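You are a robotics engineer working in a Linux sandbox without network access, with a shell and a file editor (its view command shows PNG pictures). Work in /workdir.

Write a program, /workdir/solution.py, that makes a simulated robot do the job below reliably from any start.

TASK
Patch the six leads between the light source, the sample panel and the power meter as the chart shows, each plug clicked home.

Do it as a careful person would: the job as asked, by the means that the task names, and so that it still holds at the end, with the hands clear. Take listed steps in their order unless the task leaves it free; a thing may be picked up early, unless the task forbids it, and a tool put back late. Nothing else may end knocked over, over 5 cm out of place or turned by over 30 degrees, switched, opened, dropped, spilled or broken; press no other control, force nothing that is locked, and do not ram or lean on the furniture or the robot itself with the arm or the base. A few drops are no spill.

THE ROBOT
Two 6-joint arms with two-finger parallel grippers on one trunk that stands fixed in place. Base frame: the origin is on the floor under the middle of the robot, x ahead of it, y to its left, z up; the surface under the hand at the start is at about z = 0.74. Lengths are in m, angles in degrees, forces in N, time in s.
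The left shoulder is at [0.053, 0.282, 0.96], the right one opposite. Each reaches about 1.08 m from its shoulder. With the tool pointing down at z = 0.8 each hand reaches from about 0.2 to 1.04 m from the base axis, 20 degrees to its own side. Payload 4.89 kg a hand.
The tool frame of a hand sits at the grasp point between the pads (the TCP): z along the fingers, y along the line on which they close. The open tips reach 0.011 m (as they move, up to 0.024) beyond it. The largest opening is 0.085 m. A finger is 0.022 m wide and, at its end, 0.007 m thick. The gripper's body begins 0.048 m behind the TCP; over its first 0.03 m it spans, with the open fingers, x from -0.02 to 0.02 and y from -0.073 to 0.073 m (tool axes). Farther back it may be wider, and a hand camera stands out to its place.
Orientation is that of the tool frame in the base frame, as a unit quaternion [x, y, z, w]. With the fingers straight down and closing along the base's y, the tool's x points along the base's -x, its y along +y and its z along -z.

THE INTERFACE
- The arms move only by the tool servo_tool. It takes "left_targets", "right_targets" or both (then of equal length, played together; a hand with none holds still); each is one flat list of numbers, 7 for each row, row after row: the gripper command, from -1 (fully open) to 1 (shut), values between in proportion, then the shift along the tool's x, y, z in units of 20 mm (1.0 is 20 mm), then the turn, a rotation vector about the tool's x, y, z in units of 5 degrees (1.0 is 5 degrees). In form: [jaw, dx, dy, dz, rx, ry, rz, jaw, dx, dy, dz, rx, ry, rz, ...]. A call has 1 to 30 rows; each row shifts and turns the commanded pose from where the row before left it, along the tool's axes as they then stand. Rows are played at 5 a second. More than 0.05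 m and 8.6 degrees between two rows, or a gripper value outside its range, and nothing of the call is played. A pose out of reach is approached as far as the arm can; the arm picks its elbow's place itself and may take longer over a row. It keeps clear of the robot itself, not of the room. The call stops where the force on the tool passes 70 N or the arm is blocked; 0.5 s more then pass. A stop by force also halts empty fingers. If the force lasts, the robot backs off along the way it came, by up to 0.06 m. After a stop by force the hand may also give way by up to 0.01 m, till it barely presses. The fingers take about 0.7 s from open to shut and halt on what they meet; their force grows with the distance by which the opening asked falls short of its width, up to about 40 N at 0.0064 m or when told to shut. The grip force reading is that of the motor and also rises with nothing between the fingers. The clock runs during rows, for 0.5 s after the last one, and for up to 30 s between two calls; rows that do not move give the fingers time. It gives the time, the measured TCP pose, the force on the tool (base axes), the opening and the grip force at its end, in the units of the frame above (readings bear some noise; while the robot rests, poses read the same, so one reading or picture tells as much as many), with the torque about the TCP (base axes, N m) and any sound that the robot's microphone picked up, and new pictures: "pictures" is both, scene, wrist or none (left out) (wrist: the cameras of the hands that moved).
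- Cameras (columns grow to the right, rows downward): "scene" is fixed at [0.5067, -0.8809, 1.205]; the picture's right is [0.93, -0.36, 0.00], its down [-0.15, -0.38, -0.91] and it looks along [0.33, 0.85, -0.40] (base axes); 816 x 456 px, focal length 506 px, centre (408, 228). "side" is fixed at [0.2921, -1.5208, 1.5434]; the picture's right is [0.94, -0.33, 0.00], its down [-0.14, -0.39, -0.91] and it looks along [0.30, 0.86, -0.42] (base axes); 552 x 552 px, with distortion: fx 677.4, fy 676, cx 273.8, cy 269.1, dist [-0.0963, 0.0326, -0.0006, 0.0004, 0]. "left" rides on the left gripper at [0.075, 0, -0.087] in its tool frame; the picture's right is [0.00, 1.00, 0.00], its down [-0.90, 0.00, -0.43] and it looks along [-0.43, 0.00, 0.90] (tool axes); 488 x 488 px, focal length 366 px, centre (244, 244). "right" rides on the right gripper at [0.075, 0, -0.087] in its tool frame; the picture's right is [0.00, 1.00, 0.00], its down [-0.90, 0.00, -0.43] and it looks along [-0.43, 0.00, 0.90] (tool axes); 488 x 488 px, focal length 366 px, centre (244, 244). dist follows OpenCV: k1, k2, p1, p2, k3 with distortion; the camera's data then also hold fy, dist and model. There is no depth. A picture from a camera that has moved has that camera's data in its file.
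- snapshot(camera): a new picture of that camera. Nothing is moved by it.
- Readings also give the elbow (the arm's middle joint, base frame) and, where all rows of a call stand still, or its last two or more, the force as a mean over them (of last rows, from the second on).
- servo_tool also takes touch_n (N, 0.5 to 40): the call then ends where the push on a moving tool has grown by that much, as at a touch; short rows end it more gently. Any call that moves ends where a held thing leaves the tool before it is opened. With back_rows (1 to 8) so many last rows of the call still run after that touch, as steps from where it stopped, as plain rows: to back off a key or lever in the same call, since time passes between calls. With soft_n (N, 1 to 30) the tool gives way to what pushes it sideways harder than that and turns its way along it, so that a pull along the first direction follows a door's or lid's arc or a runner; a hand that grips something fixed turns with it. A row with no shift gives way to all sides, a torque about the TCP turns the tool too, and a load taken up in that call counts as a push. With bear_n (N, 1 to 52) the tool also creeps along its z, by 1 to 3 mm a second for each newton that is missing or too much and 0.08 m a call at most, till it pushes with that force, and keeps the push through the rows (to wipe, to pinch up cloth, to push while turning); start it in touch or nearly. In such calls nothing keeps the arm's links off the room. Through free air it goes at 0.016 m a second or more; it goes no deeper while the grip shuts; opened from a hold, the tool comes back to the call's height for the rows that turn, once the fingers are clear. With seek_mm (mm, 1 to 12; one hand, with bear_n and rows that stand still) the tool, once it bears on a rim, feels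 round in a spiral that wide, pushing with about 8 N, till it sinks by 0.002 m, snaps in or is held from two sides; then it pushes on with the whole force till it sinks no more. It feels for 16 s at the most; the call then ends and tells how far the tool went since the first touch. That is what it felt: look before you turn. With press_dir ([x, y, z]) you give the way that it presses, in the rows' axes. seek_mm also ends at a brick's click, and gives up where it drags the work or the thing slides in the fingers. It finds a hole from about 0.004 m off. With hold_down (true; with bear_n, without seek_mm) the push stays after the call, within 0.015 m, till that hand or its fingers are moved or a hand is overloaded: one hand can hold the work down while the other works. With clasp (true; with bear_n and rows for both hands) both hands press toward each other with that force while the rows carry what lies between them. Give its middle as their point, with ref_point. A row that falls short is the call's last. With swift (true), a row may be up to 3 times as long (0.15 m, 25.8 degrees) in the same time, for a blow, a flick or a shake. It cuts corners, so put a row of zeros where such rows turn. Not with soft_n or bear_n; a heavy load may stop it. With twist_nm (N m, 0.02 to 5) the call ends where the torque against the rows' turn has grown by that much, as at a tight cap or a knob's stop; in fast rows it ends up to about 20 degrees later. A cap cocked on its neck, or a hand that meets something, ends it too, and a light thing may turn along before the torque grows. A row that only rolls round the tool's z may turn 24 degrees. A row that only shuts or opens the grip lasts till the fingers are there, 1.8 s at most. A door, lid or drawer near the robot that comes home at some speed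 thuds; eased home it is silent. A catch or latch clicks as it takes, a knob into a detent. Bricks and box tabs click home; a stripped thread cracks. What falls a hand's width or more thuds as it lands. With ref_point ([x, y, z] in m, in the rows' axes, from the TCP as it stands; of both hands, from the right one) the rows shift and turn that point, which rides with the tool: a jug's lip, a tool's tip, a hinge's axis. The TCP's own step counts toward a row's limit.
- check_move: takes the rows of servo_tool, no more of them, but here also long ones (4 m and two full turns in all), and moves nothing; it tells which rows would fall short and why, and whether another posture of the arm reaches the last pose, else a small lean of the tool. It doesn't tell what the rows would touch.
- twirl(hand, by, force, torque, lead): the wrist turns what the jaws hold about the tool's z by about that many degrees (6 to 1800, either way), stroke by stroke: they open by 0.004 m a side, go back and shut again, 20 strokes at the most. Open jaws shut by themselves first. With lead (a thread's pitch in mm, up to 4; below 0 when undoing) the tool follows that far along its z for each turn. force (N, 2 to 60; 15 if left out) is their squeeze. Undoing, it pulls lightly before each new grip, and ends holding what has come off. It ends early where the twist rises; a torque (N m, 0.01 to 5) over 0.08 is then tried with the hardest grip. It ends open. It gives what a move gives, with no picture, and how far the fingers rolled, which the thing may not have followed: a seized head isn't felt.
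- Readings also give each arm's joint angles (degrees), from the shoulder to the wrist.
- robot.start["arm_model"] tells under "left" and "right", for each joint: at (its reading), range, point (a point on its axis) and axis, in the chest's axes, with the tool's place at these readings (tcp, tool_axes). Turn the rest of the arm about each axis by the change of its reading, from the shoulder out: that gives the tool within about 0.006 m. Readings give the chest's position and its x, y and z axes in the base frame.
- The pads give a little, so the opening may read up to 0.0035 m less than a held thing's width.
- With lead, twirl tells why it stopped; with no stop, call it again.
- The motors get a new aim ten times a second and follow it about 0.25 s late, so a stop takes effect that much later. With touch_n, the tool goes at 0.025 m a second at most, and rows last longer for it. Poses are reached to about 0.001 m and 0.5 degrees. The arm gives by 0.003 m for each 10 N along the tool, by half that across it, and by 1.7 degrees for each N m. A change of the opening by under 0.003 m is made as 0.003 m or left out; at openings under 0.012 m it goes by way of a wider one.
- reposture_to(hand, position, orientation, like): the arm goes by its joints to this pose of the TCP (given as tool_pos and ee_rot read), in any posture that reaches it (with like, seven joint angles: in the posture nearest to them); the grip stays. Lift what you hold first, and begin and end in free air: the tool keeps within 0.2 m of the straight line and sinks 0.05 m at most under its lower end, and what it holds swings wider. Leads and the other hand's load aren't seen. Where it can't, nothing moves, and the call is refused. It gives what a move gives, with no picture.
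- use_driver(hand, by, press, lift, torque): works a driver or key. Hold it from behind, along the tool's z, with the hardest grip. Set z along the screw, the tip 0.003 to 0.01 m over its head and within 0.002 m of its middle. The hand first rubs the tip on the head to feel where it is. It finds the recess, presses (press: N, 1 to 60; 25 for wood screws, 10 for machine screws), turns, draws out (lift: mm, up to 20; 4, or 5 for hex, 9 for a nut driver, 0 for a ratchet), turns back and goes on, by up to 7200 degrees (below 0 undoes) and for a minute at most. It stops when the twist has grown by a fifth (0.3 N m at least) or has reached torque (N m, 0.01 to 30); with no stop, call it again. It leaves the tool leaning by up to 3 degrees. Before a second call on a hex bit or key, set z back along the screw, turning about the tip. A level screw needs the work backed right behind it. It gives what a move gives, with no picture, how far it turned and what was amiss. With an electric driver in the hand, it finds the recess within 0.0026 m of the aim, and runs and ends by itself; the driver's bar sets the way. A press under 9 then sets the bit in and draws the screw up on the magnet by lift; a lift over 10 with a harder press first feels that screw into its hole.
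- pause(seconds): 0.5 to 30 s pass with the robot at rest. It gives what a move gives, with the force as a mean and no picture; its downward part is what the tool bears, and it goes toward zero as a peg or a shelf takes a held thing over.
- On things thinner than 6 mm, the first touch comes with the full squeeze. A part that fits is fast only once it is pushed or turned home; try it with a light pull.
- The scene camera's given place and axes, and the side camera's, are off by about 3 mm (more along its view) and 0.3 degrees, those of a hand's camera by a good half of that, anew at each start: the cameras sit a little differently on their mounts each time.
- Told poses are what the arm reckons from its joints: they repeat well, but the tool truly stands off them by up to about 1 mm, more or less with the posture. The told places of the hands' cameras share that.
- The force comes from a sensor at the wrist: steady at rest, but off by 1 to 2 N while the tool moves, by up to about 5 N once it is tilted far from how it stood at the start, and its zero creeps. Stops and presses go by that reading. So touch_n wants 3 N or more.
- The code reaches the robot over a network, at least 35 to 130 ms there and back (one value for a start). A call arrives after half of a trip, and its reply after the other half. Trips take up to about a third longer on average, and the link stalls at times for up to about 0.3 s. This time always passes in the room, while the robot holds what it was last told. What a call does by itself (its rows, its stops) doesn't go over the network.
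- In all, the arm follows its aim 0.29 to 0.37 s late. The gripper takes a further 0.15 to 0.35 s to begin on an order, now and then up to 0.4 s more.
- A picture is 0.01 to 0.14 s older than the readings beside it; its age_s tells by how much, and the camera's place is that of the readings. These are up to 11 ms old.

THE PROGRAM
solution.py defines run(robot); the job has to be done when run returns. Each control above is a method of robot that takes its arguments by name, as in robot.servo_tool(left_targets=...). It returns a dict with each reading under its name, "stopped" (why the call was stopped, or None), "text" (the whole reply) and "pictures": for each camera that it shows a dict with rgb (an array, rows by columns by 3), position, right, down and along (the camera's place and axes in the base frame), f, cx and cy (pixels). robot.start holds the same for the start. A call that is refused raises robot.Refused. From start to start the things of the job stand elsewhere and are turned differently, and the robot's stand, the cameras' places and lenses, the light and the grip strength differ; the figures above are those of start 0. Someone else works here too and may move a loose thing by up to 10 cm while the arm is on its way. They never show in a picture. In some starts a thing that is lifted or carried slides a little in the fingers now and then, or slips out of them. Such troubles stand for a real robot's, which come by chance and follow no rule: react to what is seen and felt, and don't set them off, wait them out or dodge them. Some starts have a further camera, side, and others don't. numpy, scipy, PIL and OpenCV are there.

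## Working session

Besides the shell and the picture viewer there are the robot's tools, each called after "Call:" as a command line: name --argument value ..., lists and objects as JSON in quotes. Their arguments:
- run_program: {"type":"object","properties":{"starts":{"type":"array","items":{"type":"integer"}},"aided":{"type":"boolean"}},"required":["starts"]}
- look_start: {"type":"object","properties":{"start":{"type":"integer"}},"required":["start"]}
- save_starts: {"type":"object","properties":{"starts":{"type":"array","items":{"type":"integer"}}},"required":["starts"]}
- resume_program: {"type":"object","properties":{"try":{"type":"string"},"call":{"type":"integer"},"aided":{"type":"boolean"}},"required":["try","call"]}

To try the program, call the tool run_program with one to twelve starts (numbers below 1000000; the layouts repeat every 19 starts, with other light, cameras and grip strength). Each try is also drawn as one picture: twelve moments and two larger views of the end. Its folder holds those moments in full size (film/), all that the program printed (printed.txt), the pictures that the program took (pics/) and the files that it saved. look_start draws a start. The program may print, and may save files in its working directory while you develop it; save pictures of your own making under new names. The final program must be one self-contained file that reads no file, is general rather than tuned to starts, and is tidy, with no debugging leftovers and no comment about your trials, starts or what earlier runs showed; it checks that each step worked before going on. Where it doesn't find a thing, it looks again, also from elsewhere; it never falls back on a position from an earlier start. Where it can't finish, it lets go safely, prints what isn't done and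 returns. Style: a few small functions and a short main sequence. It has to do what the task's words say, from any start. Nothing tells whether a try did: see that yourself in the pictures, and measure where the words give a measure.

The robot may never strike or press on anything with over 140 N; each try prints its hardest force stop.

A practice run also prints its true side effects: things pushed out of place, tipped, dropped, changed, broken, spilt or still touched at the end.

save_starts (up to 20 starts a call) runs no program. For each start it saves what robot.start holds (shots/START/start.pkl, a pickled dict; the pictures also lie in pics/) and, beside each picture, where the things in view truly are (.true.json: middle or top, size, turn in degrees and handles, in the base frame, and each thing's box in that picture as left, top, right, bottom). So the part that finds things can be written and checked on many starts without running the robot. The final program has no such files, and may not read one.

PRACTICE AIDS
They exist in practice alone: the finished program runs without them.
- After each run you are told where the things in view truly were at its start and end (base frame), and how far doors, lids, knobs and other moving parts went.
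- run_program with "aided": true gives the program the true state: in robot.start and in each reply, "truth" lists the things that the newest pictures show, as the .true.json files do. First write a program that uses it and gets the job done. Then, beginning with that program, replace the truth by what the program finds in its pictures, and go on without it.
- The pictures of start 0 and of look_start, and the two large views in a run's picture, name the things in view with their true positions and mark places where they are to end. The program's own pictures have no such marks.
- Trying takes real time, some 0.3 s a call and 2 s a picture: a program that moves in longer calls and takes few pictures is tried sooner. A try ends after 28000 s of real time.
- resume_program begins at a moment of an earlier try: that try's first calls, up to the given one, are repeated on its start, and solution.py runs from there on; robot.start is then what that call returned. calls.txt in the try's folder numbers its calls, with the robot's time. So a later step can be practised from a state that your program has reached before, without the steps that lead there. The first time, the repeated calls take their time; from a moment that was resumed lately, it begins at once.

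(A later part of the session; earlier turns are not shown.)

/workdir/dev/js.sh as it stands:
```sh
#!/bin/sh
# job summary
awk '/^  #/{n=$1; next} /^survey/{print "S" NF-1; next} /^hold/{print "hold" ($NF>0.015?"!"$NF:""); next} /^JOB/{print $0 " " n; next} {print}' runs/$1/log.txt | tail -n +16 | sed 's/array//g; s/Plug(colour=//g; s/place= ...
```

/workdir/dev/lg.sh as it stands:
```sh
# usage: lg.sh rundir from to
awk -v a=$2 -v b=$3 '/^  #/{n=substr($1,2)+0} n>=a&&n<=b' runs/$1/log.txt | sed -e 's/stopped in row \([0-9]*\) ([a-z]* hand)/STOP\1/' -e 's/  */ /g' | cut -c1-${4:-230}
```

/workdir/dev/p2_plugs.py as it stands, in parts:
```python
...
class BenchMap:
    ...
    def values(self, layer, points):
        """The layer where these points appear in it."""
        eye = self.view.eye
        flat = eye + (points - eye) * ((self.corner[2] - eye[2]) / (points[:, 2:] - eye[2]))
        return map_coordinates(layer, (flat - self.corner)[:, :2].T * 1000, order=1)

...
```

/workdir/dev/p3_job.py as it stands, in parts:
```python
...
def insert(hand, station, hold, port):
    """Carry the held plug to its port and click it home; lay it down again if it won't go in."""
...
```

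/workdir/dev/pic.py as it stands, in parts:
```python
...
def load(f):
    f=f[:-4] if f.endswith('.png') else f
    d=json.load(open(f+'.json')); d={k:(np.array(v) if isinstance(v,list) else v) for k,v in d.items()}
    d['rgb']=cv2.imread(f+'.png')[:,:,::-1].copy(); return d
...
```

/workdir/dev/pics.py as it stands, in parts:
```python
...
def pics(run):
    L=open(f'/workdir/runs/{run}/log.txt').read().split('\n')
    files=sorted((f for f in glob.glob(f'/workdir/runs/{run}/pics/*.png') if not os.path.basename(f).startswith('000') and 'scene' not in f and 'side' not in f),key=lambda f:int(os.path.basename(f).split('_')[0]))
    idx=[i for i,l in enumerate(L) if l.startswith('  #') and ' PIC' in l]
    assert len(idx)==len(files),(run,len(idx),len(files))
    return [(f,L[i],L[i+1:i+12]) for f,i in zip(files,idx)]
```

View /workdir/runs/011_start1/film.png

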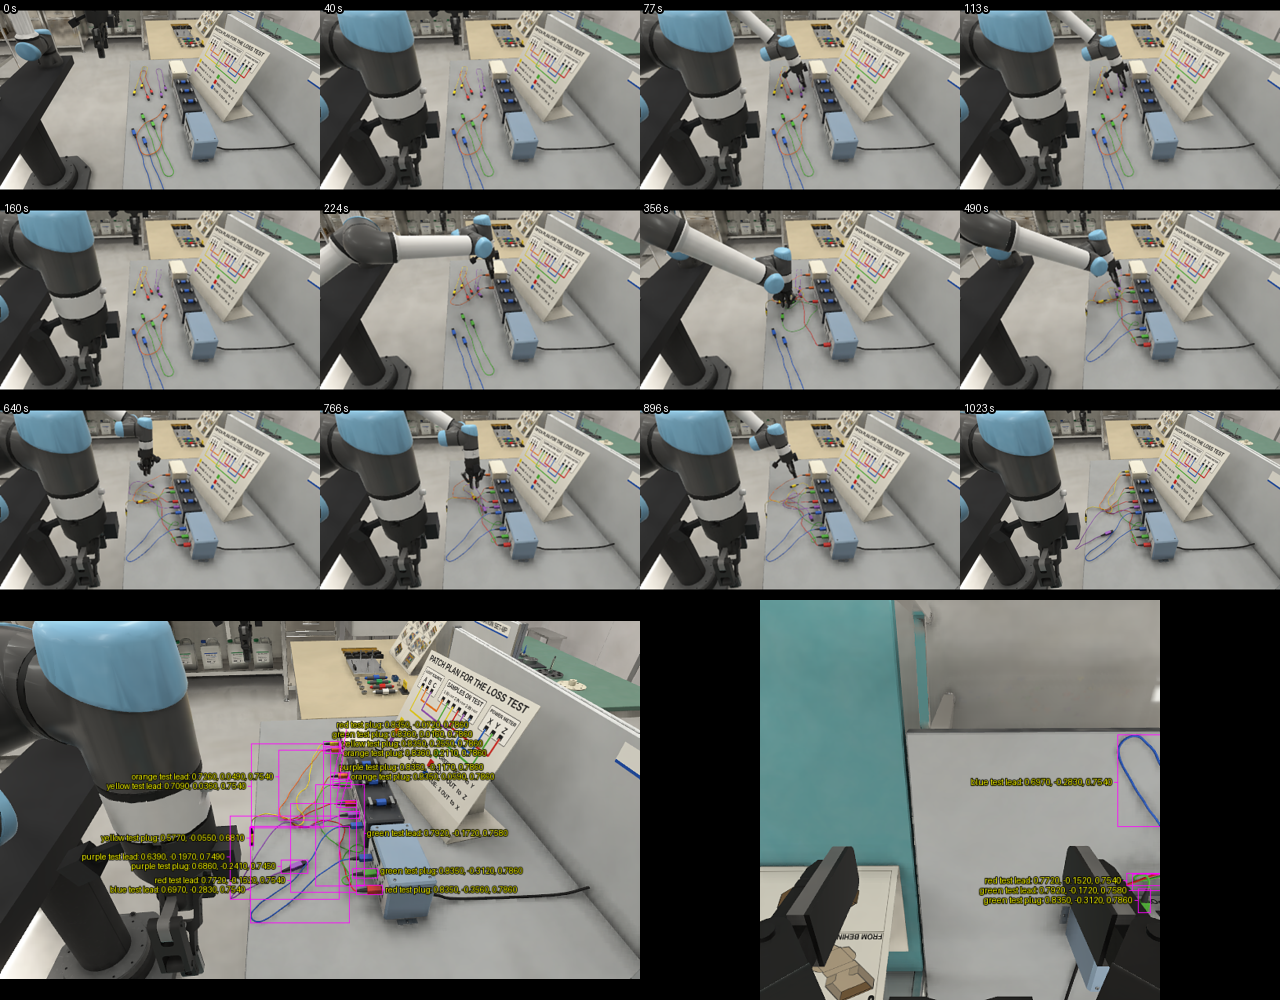

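```bash
cd /workdir && for s in 6 7; do echo "== $s"; sh dev/js.sh 011_start$s; done; sh dev/lg.sh 011_start1 10 31 260
```

```text
== 6
S12 
JOB red Z right #10 drag S12 
JOB red Z right #16 tow -0.186 'red', ([0.8211, 0.0573, 0.7455]), yaw=(-64.74004159336891)) 'red', ([ 0.8089, -0.0193,  0.7455]), yaw=-45) touch 1.0 S12 
JOB red Z right #27 close (0.8162,-0.1530,-82.4,1.65,False) touch -0.9 hold!0.077 pick failed tow -0.024 'red', ([ 0.8129, -0.13  ,  0.7455]), yaw=(-83.52483562497531)) 'red', ([ 0.7637, -0.1238,  0.7455]), yaw=-30) touch -0.3 S12 
JOB red Z right #48 close (0.8205,-0.0201,-66.2,1.32,False) touch -0.7 hold hold fed 6.4 pushed Z  13.2 press home S11 
JOB red 2 OUT right #69 close (0.7872,-0.1321,-79.2,1.65,False) touch -0.5 hold!0.028 pick failed tow -0.046 'red', ([ 0.777 , -0.0885,  0.7455]), yaw=(-64.11560713109185)) 'red', ([ 0.7349, -0.1032,  0.7455]), yaw=-30) touch -0.5 S11 
JOB red 2 OUT right #90 close (0.7313,-0.1067,-41.7,1.51,False) touch 1.8 hold hold fed 3.0 pushed 2 OUT  5.3 press home S10 
JOB purple C left #111 drag S10 
JOB purple C left #118 close (0.8008,0.0189,-119.6,1.66,False) touch 0.7 hold hold fed 5.4 pushed C snap 13.2 S9 
JOB purple 3 IN right #132 close (0.8092,-0.0625,-68.0,1.65,False) touch -0.5 hold hold fed 5.9 pushed 3 IN thudthudsnap 12.3 S6 
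JOB orange 1 IN right #150 drag S6 
JOB orange 1 IN right #159 drag S6 
JOB orange 1 IN right #168 close (0.7848,-0.2637,104.3,1.29,False) touch 1.7 hold hold fed 5.8 pushed 1 IN snap 11.8 S5 
JOB orange B right #185 close (0.7655,-0.1977,82.6,1.39,True) tow -0.046 'orange', ([ 0.7585, -0.2407,  0.7455]), yaw=(75.14268668670798)) 'orange', ([ 0.788 , -0.2821,  0.7455]), yaw=105) touch -0.4 S5 
JOB orange B right #200 close (0.7871,-0.2852,94.7,1.63,False) touch -0.7 hold relay S5 
JOB orange B left #214 close (0.7300,-0.0769,93.4,1.62,False) touch 0.5 hold hold fed 5.6 pushed B snap 12.0 S4 
JOB green 1 OUT right #232 close (0.7265,-0.2918,84.6,1.66,False) touch -0.3 hold hold fed 5.5 pushed 1 OUT snap 11.5 S3 
JOB green Y right #250 close (0.7009,-0.2243,84.2,1.66,False) touch -0.3 hold hold fed -0.8 sought 6.9 pushed Y snap 11.1 S2 
JOB blue X right #268 close (0.7145,-0.4135,84.1,1.66,False) touch -0.3 hold hold fed 5.3 pushed X snap 11.0 S1 
JOB blue 3 OUT right #285 close (0.6894,-0.3453,84.1,1.65,False) touch -0.3 hold hold fed 5.1 pushed 3 OUT snap 11.9 S0
== 7
S12 
JOB purple C left #10 drag S12 
JOB purple C left #17 drag S12 
JOB orange B right #23 drag S12 
JOB orange B right #30 drag S12 
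JOB orange 1 IN right #36 drag S12 
JOB orange 1 IN right #42 drag S12 
JOB orange 1 IN right #48 drag S12 
JOB orange B left #54 close (0.7706,-0.0747,65.6,1.64,False) touch 1.2 hold hold fed 6.0 pushed B snap 14.3 S11 
JOB orange 1 IN right #69 tow -0.086 'orange', ([ 0.7805, -0.1622,  0.7455]), yaw=(1.1563009500108024)) 'orange', ([ 0.7639, -0.037 ,  0.7455]), yaw=-75) touch 0.0 S11 
JOB orange 1 IN right #81 drag S11 
JOB orange 1 IN right #87 drag S11 
JOB purple C left #93 close (0.7668,0.0965,-110.6,1.56,False) touch 1.1 hold hold fed 2.7 sought 8.8 pushed C snap 12.9 S10 
JOB purple 3 IN left #109 close (0.7398,0.0646,-117.1,1.67,False) touch 1.2 hold!0.038 pick failed tow 0.031 'purple', ([0.7253, 0.0358, 0.7455]), yaw=(-117.58003296993769)) 'purple', ([0.7241, 0.0054, 0.7455]), yaw=-105) touch 1.3 S10 
JOB purple 3 IN left #130 close (0.7246,0.0061,-106.0,1.68,False) touch 1.0 hold hold fed 2.3 sought 8.2 pushed 3 IN snap 12.8 S9 
JOB green 1 OUT left #145 close (0.7222,-0.0973,87.2,1.66,False) touch 1.3 hold hold fed 3.1 pushed 1 OUT snap 12.5 S8 
JOB green Y right #159 close (0.6766,-0.0375,89.7,1.63,False) touch 0.1 hold hold fed 4.8 pushed Y snap 10.7 S7 
JOB blue X right #174 close (0.6609,-0.2263,69.0,1.65,False) touch -0.2 hold hold fed 5.3 pushed X snap 11.6 S6 
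JOB blue 3 OUT right #188 close (0.6489,-0.1472,37.1,1.62,False) touch -0.1 hold hold fed 4.7 pushed 3 OUT snap 11.3 S5 
JOB yellow A left #202 close (0.6593,0.2028,-89.9,1.61,False) touch 1.1 hold hold fed 1.2 sought 7.2 pushed A snap 12.1 S4 
JOB yellow 2 IN left #218 close (0.6271,0.1380,-90.7,1.62,False) touch 0.9 hold!0.070 pick failed tow -0.046 'yellow', ([0.6286, 0.1825, 0.7455]), yaw=(-92.04897569549007)) 'yellow', ([0.672 , 0.0586, 0.7455]), yaw=120) touch 1.1 S4 
JOB yellow 2 IN left #239 close (0.6725,0.0569,120.9,1.55,False) touch 1.1 hold hold fed 6.0 pushed 2 IN snap 12.5 S3 
JOB red Z left #253 close (0.7452,0.1701,-89.7,1.54,False) touch 1.0 hold relay S3 
JOB red Z right #264 close (0.7640,0.1015,-71.4,1.65,False) touch -0.1 hold hold fed 5.2 pushed Z snap 10.6 S2 
JOB orange 1 IN right #279 tow -0.086 'orange', ([ 0.7208, -0.0413,  0.7455]), yaw=(-12.83505594784009)) 'orange', ([0.6906, 0.0097, 0.7455]), yaw=0) touch 0.0 S2 
JOB orange 1 IN right #290 close (0.6910,0.0144,19.9,1.61,False) touch 0.0 hold!0.021 pick failed tow -0.051 'orange', ([ 0.6423, -0.0036,  0.7455]), yaw=(13.023996258704443)) 'orange', ([ 0.6746, -0.0439,  0.7455]), yaw=75) touch 0.2 S2 
JOB orange 1 IN right #311 close (0.6747,-0.0429,76.7,1.64,False) touch -0.3 hold!0.017 pick failed tow -0.024 'orange', ([ 0.6683, -0.0672,  0.7455]), yaw=(77.58195400171655)) 'orange', ([ 0.6967, -0.1307,  0.7455]), yaw=105) touch -0.1 S2 
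JOB orange 1 IN right #332 close (0.6970,-0.1239,95.1,1.61,False) touch -0.3 hold hold fed 5.4 pushed 1 IN snap 12.2 S1 
JOB red 2 OUT right #346 tow -0.024 'red', ([0.654 , 0.1403, 0.7455]), yaw=(166.78962866866)) 'red', ([0.6906, 0.0418, 0.7455]), yaw=120) touch 4.2 S1 
JOB red 2 OUT right #357 tow -0.061 'red', ([0.683 , 0.1206, 0.7455]), yaw=(160.98165363017858)) 'red', ([0.6675, 0.0479, 0.7455]), yaw=120) touch 5.0 S1 
JOB red 2 OUT right #368 tow 0.031 'red', ([0.5908, 0.1293, 0.7455]), yaw=(174.82790755473445)) 'red', ([0.6449, 0.0396, 0.7455]), yaw=-75) touch 0.6 S1 
JOB red 2 OUT right #379 close (0.6403,0.0637,-99.5,1.61,False) touch 0.2 hold hold fed 5.4 pushed 2 OUT snap 12.2
 #10 t=24.0 r n=10 p=[ 0.6641 -0.0509 1.1097] a=[0.1 0.3 0.1] f=[0.6 0.1 0.6] g=85.1 PIC 
survey r(0.702,0.039,-81,1.6) r(0.726,0.095,-83,1.6) o(0.781,-0.066,64,1.5) o(0.779,-0.138,65,1.5) y(0.627,0.095,-98,1.6) y(0.672,0.164,-98,1.6) g(0.673,-0.131,103,1.7) g(0.718,-0.187,103,1.6) b(0.676,-0.288,104,1.6) b(0.629,-0.233,103,1.6) p(0.782,0.059,-91,1
JOB purple C left
 #11 t=28.3 r n=13 p=[ 0.5801 -0.5808 1.0325] a=[ 0.3 -0.3 -0.3] f=[-0.4 0.1 0.4] g=85.1 
drag
 #12 t=31.2 l n=11 p=[0.8179 0.1212 0.8254] a=[ 0.2 19.6 0.2] f=[0. 0.2 0.1] g=0.0 
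 #13 t=32.2 l n=1 p=[0.8182 0.1201 0.7892] a=[ 0.2 20.1 0.1] f=[0.3 0.4 0.2] g=0.0 
 #14 t=33.7 l n=1 p=[0.8175 0.1205 0.7771] a=[-0.3 20. 0.1] f=[0.3 0.1 1.2] g=0.0 {'touch_n': 3} STOP1: TOUCH 
 #15 t=36.5 l n=10 p=[0.7708 0.1202 0.7679] a=[ 0.2 20.1 0.1] f=[0.7 0.3 0.1] g=0.0 {'bear_n': 6} 
 #16 t=37.6 l n=2 p=[0.7709 0.1204 0.8481] a=[ 0.2 20.1 0.1] f=[ 0.1 0.8 -0.3] g=0.0 
 #17 t=40.2 l n=9 p=[ 0.6647 -0.0498 1.1109] a=[ 0. -0.1 -0.1] f=[0.1 0. 0.1] g=85.1 PIC 
survey r(0.702,0.039,-82,1.6) r(0.726,0.094,-83,1.6) o(0.781,-0.067,64,1.5) o(0.779,-0.139,65,1.4) y(0.627,0.095,-98,1.6) y(0.672,0.164,-98,1.5) g(0.672,-0.132,103,1.7) g(0.718,-0.189,103,1.6) b(0.628,-0.234,103,1.6) b(0.675,-0.289,104,1.6) p(0.782,0.058,-91,1
JOB purple C left
drag
 #18 t=43.6 l n=9 p=[0.8114 0.1192 0.8265] a=[-0. 20.1 -0.1] f=[-0.2 0.3 0.2] g=0.0 
 #19 t=44.5 l n=1 p=[0.8118 0.119 0.7891] a=[-0. 19.9 -0.1] f=[-0.1 0.7 -0.2] g=0.0 
 #20 t=46.0 l n=1 p=[0.8116 0.1191 0.777 ] a=[-0. 19.9 -0.1] f=[0.1 0.2 0.8] g=0.0 {'touch_n': 3} STOP1: TOUCH 
 #21 t=48.8 l n=10 p=[0.7698 0.1193 0.7675] a=[ 0. 20. 0.1] f=[ 0.2 1. -0.1] g=0.0 {'bear_n': 6} 
 #22 t=49.9 l n=2 p=[0.7697 0.1194 0.8476] a=[ 0. 20. 0.1] f=[ 0.2 0.4 -0.7] g=0.0 
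 #23 t=52.5 l n=9 p=[ 0.6646 -0.051 1.1094] a=[ 0.1 -0.2 0.1] f=[ 0. -0.1 -0.4] g=85.1 PIC 
survey r(0.702,0.039,-82,1.6) r(0.726,0.094,-83,1.6) o(0.781,-0.067,64,1.5) o(0.779,-0.139,65,1.5) y(0.627,0.095,-98,1.6) y(0.672,0.164,-98,1.5) g(0.672,-0.132,103,1.7) g(0.717,-0.189,103,1.6) b(0.675,-0.289,104,1.6) b(0.628,-0.234,104,1.6) p(0.782,0.058,-91,1
JOB purple C left
drag
 #24 t=55.9 l n=9 p=[0.8105 0.1196 0.827 ] a=[ 0.1 20.1 -0.1] f=[0.3 0.5 0.3] g=0.0 
 #25 t=56.8 l n=1 p=[0.8085 0.1201 0.7895] a=[ 0.1 20.1 -0.1] f=[0.1 0.4 0. ] g=0.0 
 #26 t=58.3 l n=1 p=[0.8086 0.1201 0.777 ] a=[ 0.1 20.2 -0.1] f=[0.6 0.4 1.4] g=0.0 {'touch_n': 3} STOP1: TOUCH 
 #27 t=61.1 l n=10 p=[0.7674 0.12 0.7687] a=[-0.3 19.9 0.3] f=[0.4 0.6 0.1] g=0.0 {'bear_n': 6} 
 #28 t=62.3 l n=2 p=[0.7674 0.1199 0.8484] a=[-0.3 19.9 0.3] f=[-0.1 0.1 -0.4] g=0.0 
 #29 t=64.8 l n=9 p=[ 0.6646 -0.0504 1.1103] a=[-0. -0. 0.1] f=[-0.1 0.2 0.1] g=84.9 PIC 
survey r(0.702,0.039,-82,1.6) r(0.726,0.094,-83,1.6) o(0.781,-0.067,64,1.5) o(0.779,-0.139,65,1.5) y(0.627,0.095,-98,1.6) y(0.672,0.164,-98,1.5) g(0.672,-0.132,103,1.7) g(0.718,-0.189,103,1.6) b(0.675,-0.289,104,1.6) b(0.628,-0.234,103,1.6) p(0.782,0.058,-92,1
JOB purple C left
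 #30 t=68.1 l n=8 p=[0.764 0.1242 0.9395] a=[-0. -0.1 0. ] f=[ 0.3 -0.1 0.2] g=21.2 PIC 
 #31 t=70.8 l n=8 p=[ 0.6642 -0.0511 1.1104] a=[-0. -0. 0.] f=[ 0.2 0.1 -0.4] g=85.1 PIC 
survey r(0.702,0.039,-82,1.6) r(0.726,0.094,-83,1.6) o(0.781,-0.067,64,1.5) o(0.779,-0.139,65,1.5) y(0.627,0.095,-98,1.6) y(0.672,0.164,-98,1.5) g(0.672,-0.132,103,1.7) g(0.718,-0.189,103,1.6) b(0.675,-0.289,104,1.6) b(0.628,-0.234,103,1.6) p(0.782,0.058,-92,1
JOB purple C left
drag
```

```bash
cd /workdir && cat dev/sheet.py; cat dev/pics.py; python3 - <<'EOF'
import json,glob,os
for d in sorted(glob.glob('shots/*'),key=lambda d:int(d.split('/')[1])):
    T={}
    for f in glob.glob(d+'/pics/*.true.json'):
        J=json.load(open(f))
        if d.endswith('/0') and 'scene' in f: print(str(J)[:600])
EOF
```

```text
import sys,cv2,numpy as np
sys.path.insert(0,'/workdir/dev')
from pics import pics
kind,crop,sc,cols=sys.argv[1],[int(v) for v in sys.argv[2].split(',')],float(sys.argv[3]),int(sys.argv[4])
T=[]
for run in sys.argv[5:]:
    for f,l,nx in pics(run):
        if any(nx[0].startswith(k) for k in kind.split(',')):
            im=cv2.imread(f)[crop[1]:crop[3],crop[0]:crop[2]]
            im=cv2.resize(im,None,fx=sc,fy=sc,interpolation=cv2.INTER_AREA if sc<1 else cv2.INTER_CUBIC)
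            cv2.putText(im,run.split('start')[1]+':'+f.split('/')[-1][:-4].split('_')[0]+' '+l.split()[0],(2,11),0,.4,(255,255,255),1); T.append(im)
h,w=T[0].shape[:2]; M=np.zeros((-(-len(T)//cols)*h,cols*w,3),np.uint8)
for k,i in enumerate(T): M[k//cols*h:k//cols*h+h,k%cols*w:k%cols*w+w]=i
cv2.imwrite('/workdir/dev/a.png',M)
"""pics.py run... -> list of (file, logline, following lines)"""
import re,glob,os
def pics(run):
    L=open(f'/workdir/runs/{run}/log.txt').read().split('\n')
    files=sorted((f for f in glob.glob(f'/workdir/runs/{run}/pics/*.png') if not os.path.basename(f).startswith('000') and 'scene' not in f and 'side' not in f),key=lambda f:int(os.path.basename(f).split('_')[0]))
    idx=[i for i,l in enumerate(L) if l.startswith('  #') and ' PIC' in l]
    assert len(idx)==len(files),(run,len(idx),len(files))
    return [(f,L[i],L[i+1:i+12]) for f,i in zip(files,idx)]
{'time_s': 0.0, 'things': [{'name': 'yellow test lead', 'centre': [0.669, 0.237, 0.742], 'corners': [[0.678, 0.065, 0.745], [0.678, 0.065, 0.745], [0.668, 0.369, 0.742], [0.644, 0.367, 0.742]], 'top_z': 0.745, 'box': [280, 198, 323, 245]}, {'name': 'yellow test plug', 'centre': [0.682, 0.036, 0.745], 'size': [0.014, 0.011, 0.062], 'yaw': -172.0, 'tilt': 90, 'foot_top_z': [0.74, 0.751], 'box': [318, 244, 333, 259]}, {'name': 'yellow test plug', 'centre': [0.705, 0.105, 0.745], 'size': [0.014, 0.011, 0.062], 'yaw': -172.0, 'tilt': 90, 'foot_top_z': [0.74, 0.751], 'box': [322, 230, 336, 243]}, {'
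```

```bash
cd /workdir && python3 - <<'EOF'
import json,glob,os
import numpy as np
for d in sorted(glob.glob('shots/*'),key=lambda d:int(d.split('/')[1])):
    T={}
    for f in glob.glob(d+'/pics/*.true.json'):
        J=json.load(open(f))
        for t in J['things']:
            T[(t['name'],tuple(t['centre']))]=t
    P=[t for t in T.values() if 'plug' in t['name']]
    names={t['name'] for t in T.values() if 'plug' not in t['name'] and 'lead' not in t['name']}
    P.sort(key=lambda t:-t['centre'][0])
    print(d, names or '', ' '.join(f"{t['name'][0]}{t['centre'][0]:.3f},{t['centre'][1]:.2f},{(t['yaw']+90+180)%360-180:.0f}" for t in P[:4]), '...', ' '.join(f"{t['name'][0]}{t['centre'][0]:.3f},{t['centre'][1]:.2f},{(t['yaw']+90+180)%360-180:.0f}" for t in P[-2:]))
EOF
cat > dev/sheet2.py <<'EOF'
"""pairs close+hold for holds with foreign above threshold"""
import sys,cv2,numpy as np
sys.path.insert(0,'/workdir/dev')
from pics import pics
T=[]
for run in sys.argv[2:]:
    last=None
    for f,l,nx in pics(run):
        if nx[0].startswith('close'): last=f
        if nx[0].startswith('hold') and float(nx[0].split()[-1])>float(sys.argv[1]) or nx[0].startswith('no hold'):
            a=cv2.imread(last)[60:300,144:344]; b=cv2.imread(f)[200:440,144:344]
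            im=np.hstack([a,b])
            cv2.putText(im,run.split('start')[1]+':'+l.split()[0]+' '+nx[0].split()[-1],(2,11),0,.4,(255,255,255),1); T.append(im)
cols=4
h,w=T[0].shape[:2]; M=np.zeros((-(-len(T)//cols)*h,cols*w,3),np.uint8)
for k,i in enumerate(T): M[k//cols*h:k//cols*h+h,k%cols*w:k%cols*w+w]=i
cv2.imwrite('/workdir/dev/a.png',M)
EOF
python3 dev/sheet2.py 0.015 011_start1 011_start3 011_start6 011_start7
```

```text
shots/0  p0.874,0.12,-100 o0.837,-0.18,82 p0.831,0.06,-100 o0.814,-0.11,82 ... r0.690,-0.12,-106 y0.682,0.04,-82
shots/1  p0.814,0.12,-90 p0.782,0.06,-90 o0.781,-0.07,62 o0.779,-0.14,62 ... g0.672,-0.13,102 y0.627,0.10,-98
shots/2  o0.821,-0.21,55 o0.811,-0.28,55 p0.771,-0.05,-96 r0.750,0.11,-90 ... y0.663,0.03,-97 y0.623,-0.04,-97
shots/3  o0.810,-0.40,77 o0.794,-0.33,77 p0.786,-0.04,-75 p0.772,-0.11,-75 ... y0.627,-0.04,-69 y0.627,0.03,-47
shots/4  o0.874,-0.16,83 g0.867,-0.31,95 o0.850,-0.09,83 p0.850,0.02,-115 ... y0.703,0.13,-91 y0.670,0.07,-91
shots/5  o0.797,-0.18,59 o0.791,-0.25,59 p0.771,0.05,-87 p0.742,-0.02,-87 ... y0.646,0.10,-93 g0.645,-0.06,116
shots/6  r0.866,-0.11,-97 p0.848,-0.00,-89 r0.826,-0.17,-97 p0.817,-0.07,-89 ... y0.699,-0.02,-92 y0.664,-0.08,-92
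shots/7  o0.820,-0.14,93 p0.809,0.09,-106 o0.784,-0.07,93 p0.760,0.04,-106 ... y0.659,0.20,-90 y0.627,0.14,-90
shots/8  o0.815,-0.21,110 p0.795,-0.07,-63 p0.794,0.00,-63 o0.763,-0.16,110 ... y0.627,-0.10,-69 y0.627,-0.02,-46
shots/9  g0.801,-0.25,87 p0.792,-0.06,-54 p0.780,0.02,-57 o0.777,-0.35,63 ... y0.661,-0.13,-98 y0.621,-0.19,-98
shots/10  p0.820,-0.02,-74 p0.808,-0.09,-74 o0.774,-0.26,69 o0.763,-0.20,72 ... y0.645,0.00,-90 y0.613,-0.06,-90
shots/11  p0.864,-0.04,-103 o0.850,-0.26,67 o0.845,-0.18,66 p0.818,-0.10,-103 ... r0.683,-0.16,-119 y0.669,-0.06,-85
shots/12  o0.879,-0.29,91 o0.846,-0.23,91 p0.803,-0.08,-111 r0.777,0.01,-63 ... y0.694,-0.05,-57 y0.688,-0.12,-72
shots/13  p0.866,0.05,-73 p0.860,-0.02,-69 o0.854,-0.19,63 o0.854,-0.26,63 ... y0.701,0.00,-81 y0.679,-0.07,-81
shots/14  o0.814,-0.27,98 p0.803,0.13,-89 o0.774,-0.21,98 p0.772,0.06,-89 ... r0.699,0.04,-87 r0.670,-0.03,-87
shots/15  p0.821,0.18,-84 o0.815,-0.11,107 p0.797,0.11,-84 o0.765,-0.06,107 ... y0.669,0.16,-76 y0.654,0.09,-76
shots/16  o0.841,-0.19,117 p0.841,0.07,-80 p0.828,-0.01,-77 r0.786,0.02,-102 ... y0.690,0.08,-55 y0.686,0.01,-72
shots/17  o0.884,-0.29,102 p0.845,-0.14,-60 p0.840,-0.06,-60 o0.839,-0.23,102 ... y0.707,-0.01,-86 y0.679,-0.07,-86
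shots/18  p0.864,0.14,-83 o0.847,-0.27,82 p0.840,0.07,-83 o0.825,-0.20,82 ... y0.700,0.13,-81 y0.679,0.06,-81
```

View /workdir/dev/a.png

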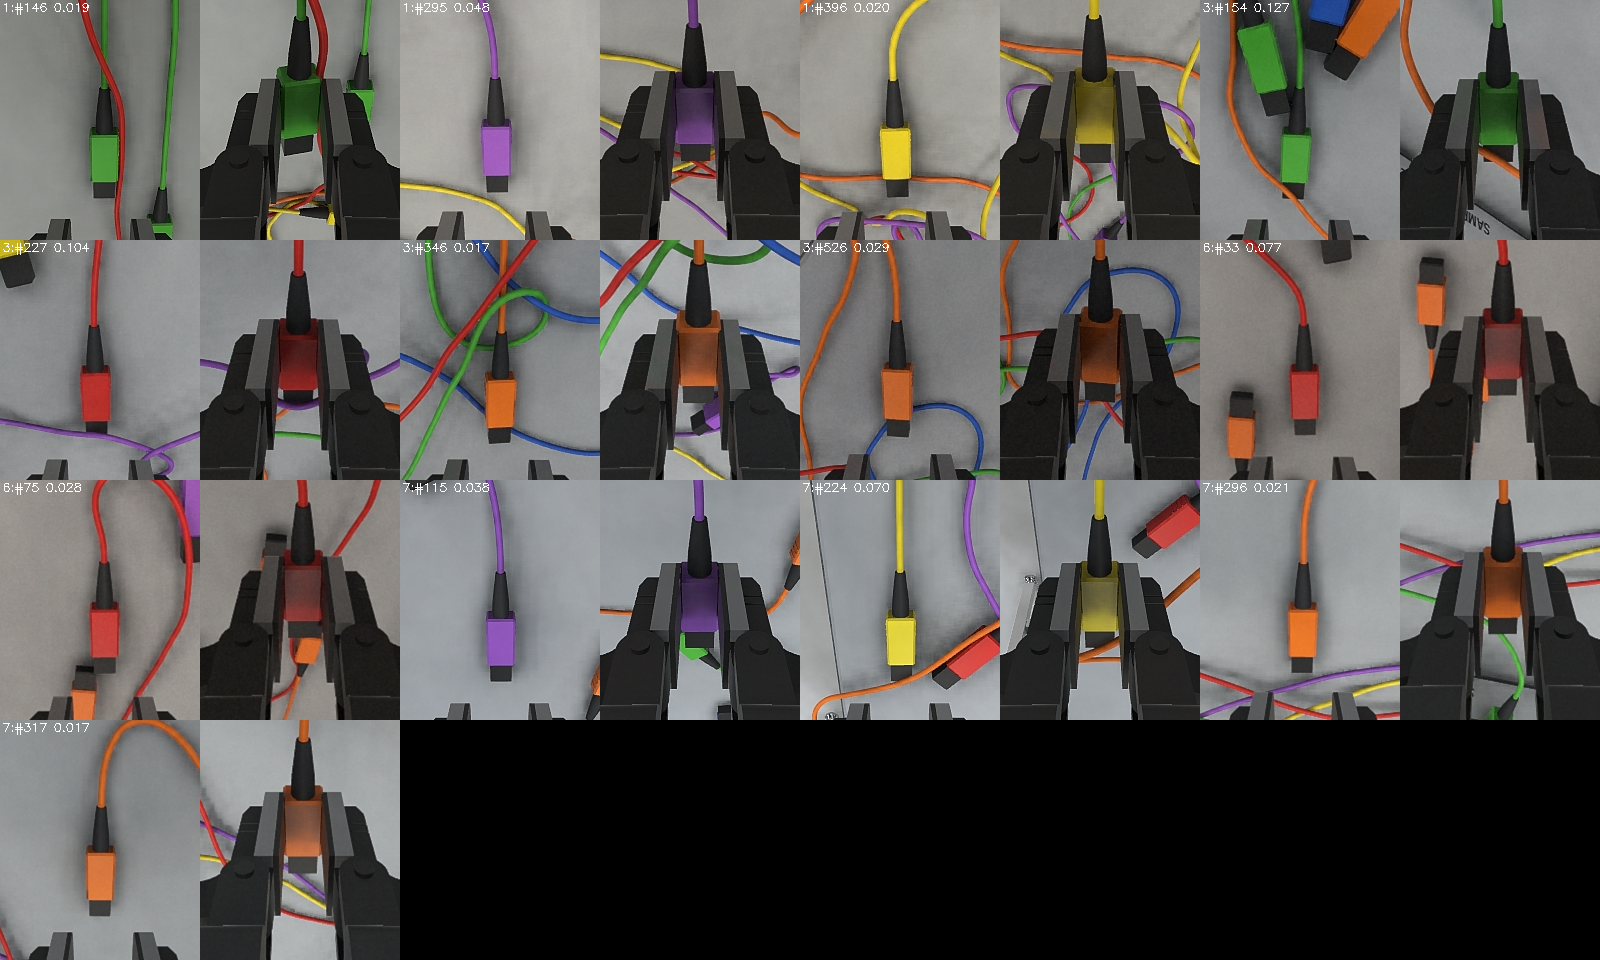

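```bash
cd /workdir && cat > dev/sheet3.py <<'EOF'
"""sheet3.py RUN from to scale cols [kinds] : all wrist pictures between log numbers"""
import sys,cv2,numpy as np
sys.path.insert(0,'/workdir/dev')
from pics import pics
run,a,b,sc,cols=sys.argv[1],int(sys.argv[2]),int(sys.argv[3]),float(sys.argv[4]),int(sys.argv[5])
T=[]
for f,l,nx in pics(run):
    n=int(l.split()[0][1:])
    if a<=n<=b and (len(sys.argv)<7 or any(nx[0].startswith(k) for k in sys.argv[6].split(','))):
        im=cv2.imread(f)
        if len(sys.argv)>7: c=[int(v) for v in sys.argv[7].split(',')]; im=im[c[1]:c[3],c[0]:c[2]]
        im=cv2.resize(im,None,fx=sc,fy=sc,interpolation=cv2.INTER_AREA if sc<1 else cv2.INTER_CUBIC)[::-1,::-1].copy()
        cv2.putText(im,f'#{n} '+nx[0][:12],(2,11),0,.4,(255,255,0),1); T.append(im)
h,w=T[0].shape[:2]; M=np.zeros((-(-len(T)//cols)*h,cols*w,3),np.uint8)
for k,i in enumerate(T): M[k//cols*h:k//cols*h+h,k%cols*w:k%cols*w+w]=i
cv2.imwrite('/workdir/dev/a.png',M)
EOF
python3 dev/sheet3.py 011_start6 10 170 1 3 survey 0,0,488,300; sh dev/lg.sh 011_start6 132 150 200 | cut -c1-230
```

```text
 #132 t=249.2 l n=9 p=[ 0.7138 -0.042 1.11 ] a=[ -0. 0.2 -19.5] f=[ 0.7 1.6 -0.9] g=85.3 PIC 
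survey o(0.766,-0.193,105,1.5) o(0.813,-0.254,92,1.4) y(0.677,-0.016,-43,1.6) y(0.658,-0.085,-53,1.6) g(0.698,-0.220,85,1.6) g(0.723,-0.287,85,1.5) b(0.687,-0.340,85,1.5) b(0.712,-0.407,85,1.4) p(0.80
JOB purple 3 IN right
 #133 t=253.7 l n=12 p=[0.5799 0.42 1.0302] a=[-0. -0.1 0. ] f=[-0.6 -0.2 0.2] g=85.3 
 #134 t=258.6 r n=17 p=[ 0.8022 -0.0599 0.835 ] a=[-68.4 10.1 0.1] f=[0. 0.1 0.4] g=20.8 PIC 
close (0.8092,-0.0625,-68.0,1.65,False)
 #135 t=259.7 r n=2 p=[ 0.8079 -0.0584 0.7832] a=[-67.9 10.1 0. ] f=[-0.2 0.3 0.4] g=20.8 
 #136 t=261.5 r n=1 p=[ 0.8077 -0.0584 0.7648] a=[-67.9 10.1 0. ] f=[-0.5 -0.8 0.4] g=20.8 {'touch_n': 4} STOP1: TOUCH 
touch -0.5
 #137 t=262.4 r n=1 p=[ 0.8075 -0.0588 0.7682] a=[-67.9 10.1 0. ] f=[0. 0.1 0.4] g=20.8 
 #138 t=263.6 r n=1 p=[ 0.8075 -0.0587 0.7681] a=[-67.9 10.1 0. ] f=[ 0.2 -0.2 0.1] g=14.4 
 #139 t=265.1 r n=4 p=[ 0.8076 -0.0598 0.8304] a=[-67.9 10.1 0. ] f=[-0.1 0. 0. ] g=14.4 PIC 
hold purple [286.3 341.9] [0.0832 0.0245 0.4093] [-0.0298 0.0169] foreign 0.000
 #140 t=268.2 r n=12 p=[ 0.8388 -0.2675 0.8272] a=[-0.2 10.4 0.2] f=[-0.9 0.2 -1.1] g=14.4 PIC 
hold purple [286.8 342.1] [0.0335 0.0015 0.4081] [-0.0243 0.0227] foreign 0.000
 #141 t=269.8 r n=4 p=[ 0.8652 -0.2668 0.8068] a=[ 0.2 10.7 0.1] f=[-0.1 -0.5 -0.5] g=14.4 heard: thud thud
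 #142 t=271.2 r n=4 p=[ 0.8749 -0.2674 0.8082] a=[-0.2 10.9 0. ] f=[-5.3 1.8 0.6] g=14.4 {'touch_n': 12} heard: thud thud
fed 5.9
 #143 t=272.7 r n=4 p=[ 0.8816 -0.2675 0.8085] a=[-0.1 10.2 -0.1] f=[-20.3 1.4 4.2] g=14.4 {'touch_n': 36} heard: snap snap
pushed 3 IN thudthudsnap 12.3
 #144 t=273.5 r n=1 p=[ 0.8816 -0.2675 0.8085] a=[-0.1 10.2 0. ] f=[-18.1 0.8 3.8] g=14.4 
 #145 t=275.2 r n=1 p=[ 0.8817 -0.2673 0.8079] a=[-0.1 10.1 0. ] f=[-0.6 0.4 -0.4] g=23.2 
 #146 t=276.3 r n=2 p=[ 0.8856 -0.268 0.8775] a=[-0.1 11.1 0.1] f=[-0.2 0.1 -0.9] g=23.2 
 #147 t=278.7 r n=9 p=[ 0.7138 -0.1997 1.1102] a=[-0.1 -0.1 -0.2] f=[-0.5 0. 0.1] g=85.3 PIC 
 #148 t=280.9 r n=5 p=[ 0.7148 -0.2012 1.1099] a=[ 0.3 0.2 -22.1] f=[ 0.5 -0.6 0.9] g=85.3 PIC 
 #149 t=283.3 r n=8 p=[ 0.7136 -0.2012 1.1104] a=[-0.1 -0.1 22.1] f=[-0.5 0.3 -1.2] g=85.3 PIC 
 #150 t=285.1 r n=5 p=[ 0.6232 -0.3011 1.1097] a=[-0.2 -0.1 0.1] f=[-0.5 0.3 0.3] g=85.3 PIC 
survey o(0.816,-0.259,91,1.2) o(0.768,-0.194,104,1.2) g(0.700,-0.221,85,1.6) g(0.725,-0.289,85,1.6) b(0.688,-0.342,84,1.6) b(0.713,-0.410,85,1.6)
JOB orange 1 IN right
drag
```

View /workdir/dev/a.png

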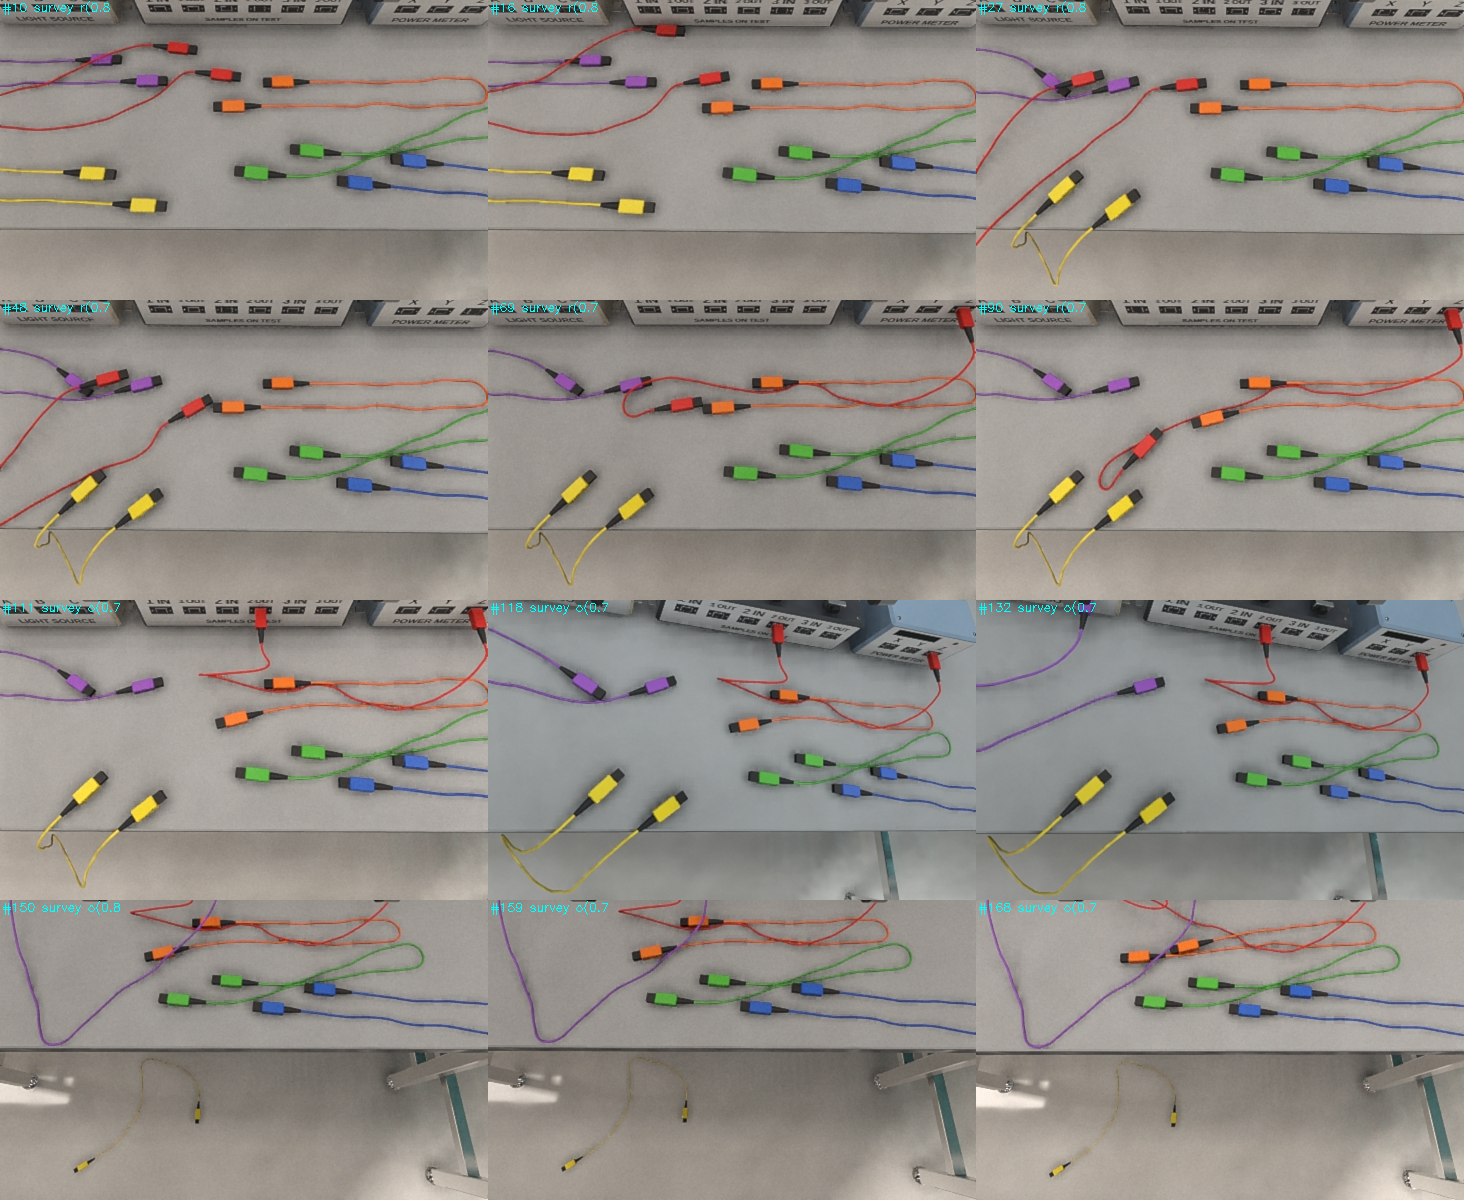

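```bash
cd /workdir && python3 dev/sheet3.py 010_start4 10 400 0.8 4 survey 0,0,488,300; cp dev/a.png dev/b.png; python3 dev/sheet3.py 010_start0 10 400 0.8 4 survey 0,0,488,300; python3 -c "
import cv2
print(cv2.imread('/workdir/dev/a.png').shape, cv2.imread('/workdir/dev/b.png').shape)"; grep JOB runs/010_start0/log.txt | paste -sd' '; sh dev/lg.sh 011_start1 144 146 200; sh dev/lg.sh 011_start1 250 268 250
```

```text
(1440, 1560, 3) (2160, 1560, 3)
JOB purple C left JOB purple C left JOB purple C left JOB purple C left JOB green Y right JOB orange 1 IN right JOB purple C left JOB purple C left JOB purple C left JOB orange 1 IN right JOB orange B right JOB red 2 OUT right JOB orange B right JOB orange B left JOB purple 3 IN left JOB purple 3 IN right JOB green 1 OUT right JOB blue X right JOB blue 3 OUT right JOB yellow 2 IN right JOB red Z right JOB yellow A left
 #144 t=303.4 r n=1 p=[ 0.7172 -0.183 0.7689] a=[102. 10.3 -0.1] f=[-0.6 -0.6 0.7] g=21.6 stops so far: 1, the hardest at 70 N 
 #145 t=304.9 r n=1 p=[ 0.7176 -0.1828 0.7714] a=[101.7 10.1 -0.1] f=[-2.4 -2.4 5.2] g=15.2 stops so far: 1, the hardest at 70 N 
 #146 t=306.5 r n=4 p=[ 0.7176 -0.1829 0.8276] a=[101.8 10.2 -0.2] f=[-1. -1.5 0.2] g=15.6 PIC stops so far: 1, the hardest at 70 N 
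hold green [279.9 335.7] [0.9053 0.4011 0.2996] [-0.1117 -0.089 ] foreign 0.019
 #250 t=521.5 r n=1 p=[0.745 0.0634 0.7689] a=[-87.2 10.4 0.2] f=[ 0.1 -0.3 1. ] g=14.5 stops so far: 2, the hardest at 70 N 
 #251 t=523.0 r n=4 p=[0.7453 0.0623 0.8296] a=[-87.2 10.4 0.2] f=[-0.3 -0.4 0.7] g=14.5 PIC stops so far: 2, the hardest at 70 N 
hold purple [291. 346.1] [-0.3814 -0.1692 -0.4213] [0.0637 0.0189] foreign 0.011
 #252 t=526.7 r n=14 p=[ 0.7887 -0.1159 0.8279] a=[-0.2 9.8 0.1] f=[ 0.1 0.2 -0.8] g=14.5 PIC stops so far: 2, the hardest at 70 N 
hold purple [289.6 346.2] [ 0.3224 0.1987 -1.2346] [ 0.0299 -0.1226] foreign 0.000
 #253 t=528.4 r n=4 p=[ 0.8155 -0.1159 0.8082] a=[0.1 8.9 0.2] f=[-1.3 0.7 -0.3] g=14.5 stops so far: 2, the hardest at 70 N 
 #254 t=529.9 r n=4 p=[ 0.8213 -0.116 0.8094] a=[ 0.7 8.4 -0.4] f=[0.2 0.3 1.8] g=14.5 {'touch_n': 12} stops so far: 2, the hardest at 70 N | STOP4: TOUCH 
fed 1.4
 #255 t=539.5 r n=3 p=[ 0.8285 -0.1154 0.8121] a=[-0. 2.6 -1.3] f=[-0.7 -1.2 0.3] g=14.5 {'bear_n': 10, 'seek_mm': 4} the right tool went since the first touch: [0.0061, 0.0008, 0.0024] | stops so far: 2, the hardest at 70 N | STOP3: it sank and bear
sought 6.1
 #256 t=540.9 r n=3 p=[ 0.8303 -0.1158 0.8093] a=[ 0.3 7.8 -0.3] f=[-19.5 -3.9 5.4] g=14.5 {'touch_n': 36} stops so far: 2, the hardest at 70 N 
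pushed 3 IN 10.2
 #257 t=541.9 r n=1 p=[ 0.8305 -0.1158 0.8093] a=[ 0.3 7.8 -0.3] f=[-19.8 -4. 5.1] g=14.5 stops so far: 2, the hardest at 70 N 
 #258 t=543.6 r n=1 p=[ 0.8305 -0.1159 0.8093] a=[ 0.3 7.7 -0.3] f=[-0.5 -0.2 0.4] g=23.2 stops so far: 2, the hardest at 70 N 
 #259 t=544.8 r n=2 p=[ 0.8346 -0.1165 0.8781] a=[0.4 8.8 0.1] f=[-0.1 0.1 -0.5] g=23.2 stops so far: 2, the hardest at 70 N 
press home
 #260 t=546.1 r n=3 p=[ 0.7931 -0.1161 0.8257] a=[ 0.2 10.2 -0. ] f=[0.3 0.2 0.9] g=20.0 stops so far: 2, the hardest at 70 N 
 #261 t=547.7 r n=1 p=[ 0.7925 -0.116 0.8053] a=[ 0.2 9.8 -0. ] f=[0.4 0. 0.9] g=20.0 {'touch_n': 6} stops so far: 2, the hardest at 70 N 
 #262 t=549.1 r n=1 p=[ 0.7925 -0.1161 0.8051] a=[ 0.2 9.8 -0. ] f=[0.1 0. 0.7] g=9.9 stops so far: 2, the hardest at 70 N 
 #263 t=551.5 r n=8 p=[ 0.8114 -0.1157 0.805 ] a=[ 0.2 8.8 -0. ] f=[-18.6 -0.9 3. ] g=10.3 {'touch_n': 40} stops so far: 2, the hardest at 70 N 
 #264 t=552.4 r n=1 p=[ 0.8109 -0.1161 0.8049] a=[0.4 9.8 0.1] f=[-2.5 2.5 -0.8] g=10.3 stops so far: 2, the hardest at 70 N 
 #265 t=553.8 r n=1 p=[ 0.8109 -0.1161 0.8048] a=[-0.2 9.8 0.1] f=[-1. 0.5 -0.7] g=23.7 stops so far: 2, the hardest at 70 N 
 #266 t=554.9 r n=2 p=[ 0.8107 -0.1162 0.8755] a=[-0.2 9.8 0.1] f=[ 0.3 0.1 -0.9] g=23.7 stops so far: 2, the hardest at 70 N 
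 #267 t=557.3 r n=8 p=[ 0.6632 -0.049 1.109 ] a=[ 0.3 0.1 -0.3] f=[ 0.2 -1. 0.7] g=85.1 PIC stops so far: 2, the hardest at 70 N 
 #268 t=559.4 r n=5 p=[ 0.6646 -0.0504 1.1107] a=[ 0.2 -0. -21.7] f=[ 0.1 -1.3 0.9] g=85.1 PIC stops so far: 2, the hardest at 70 N 
```

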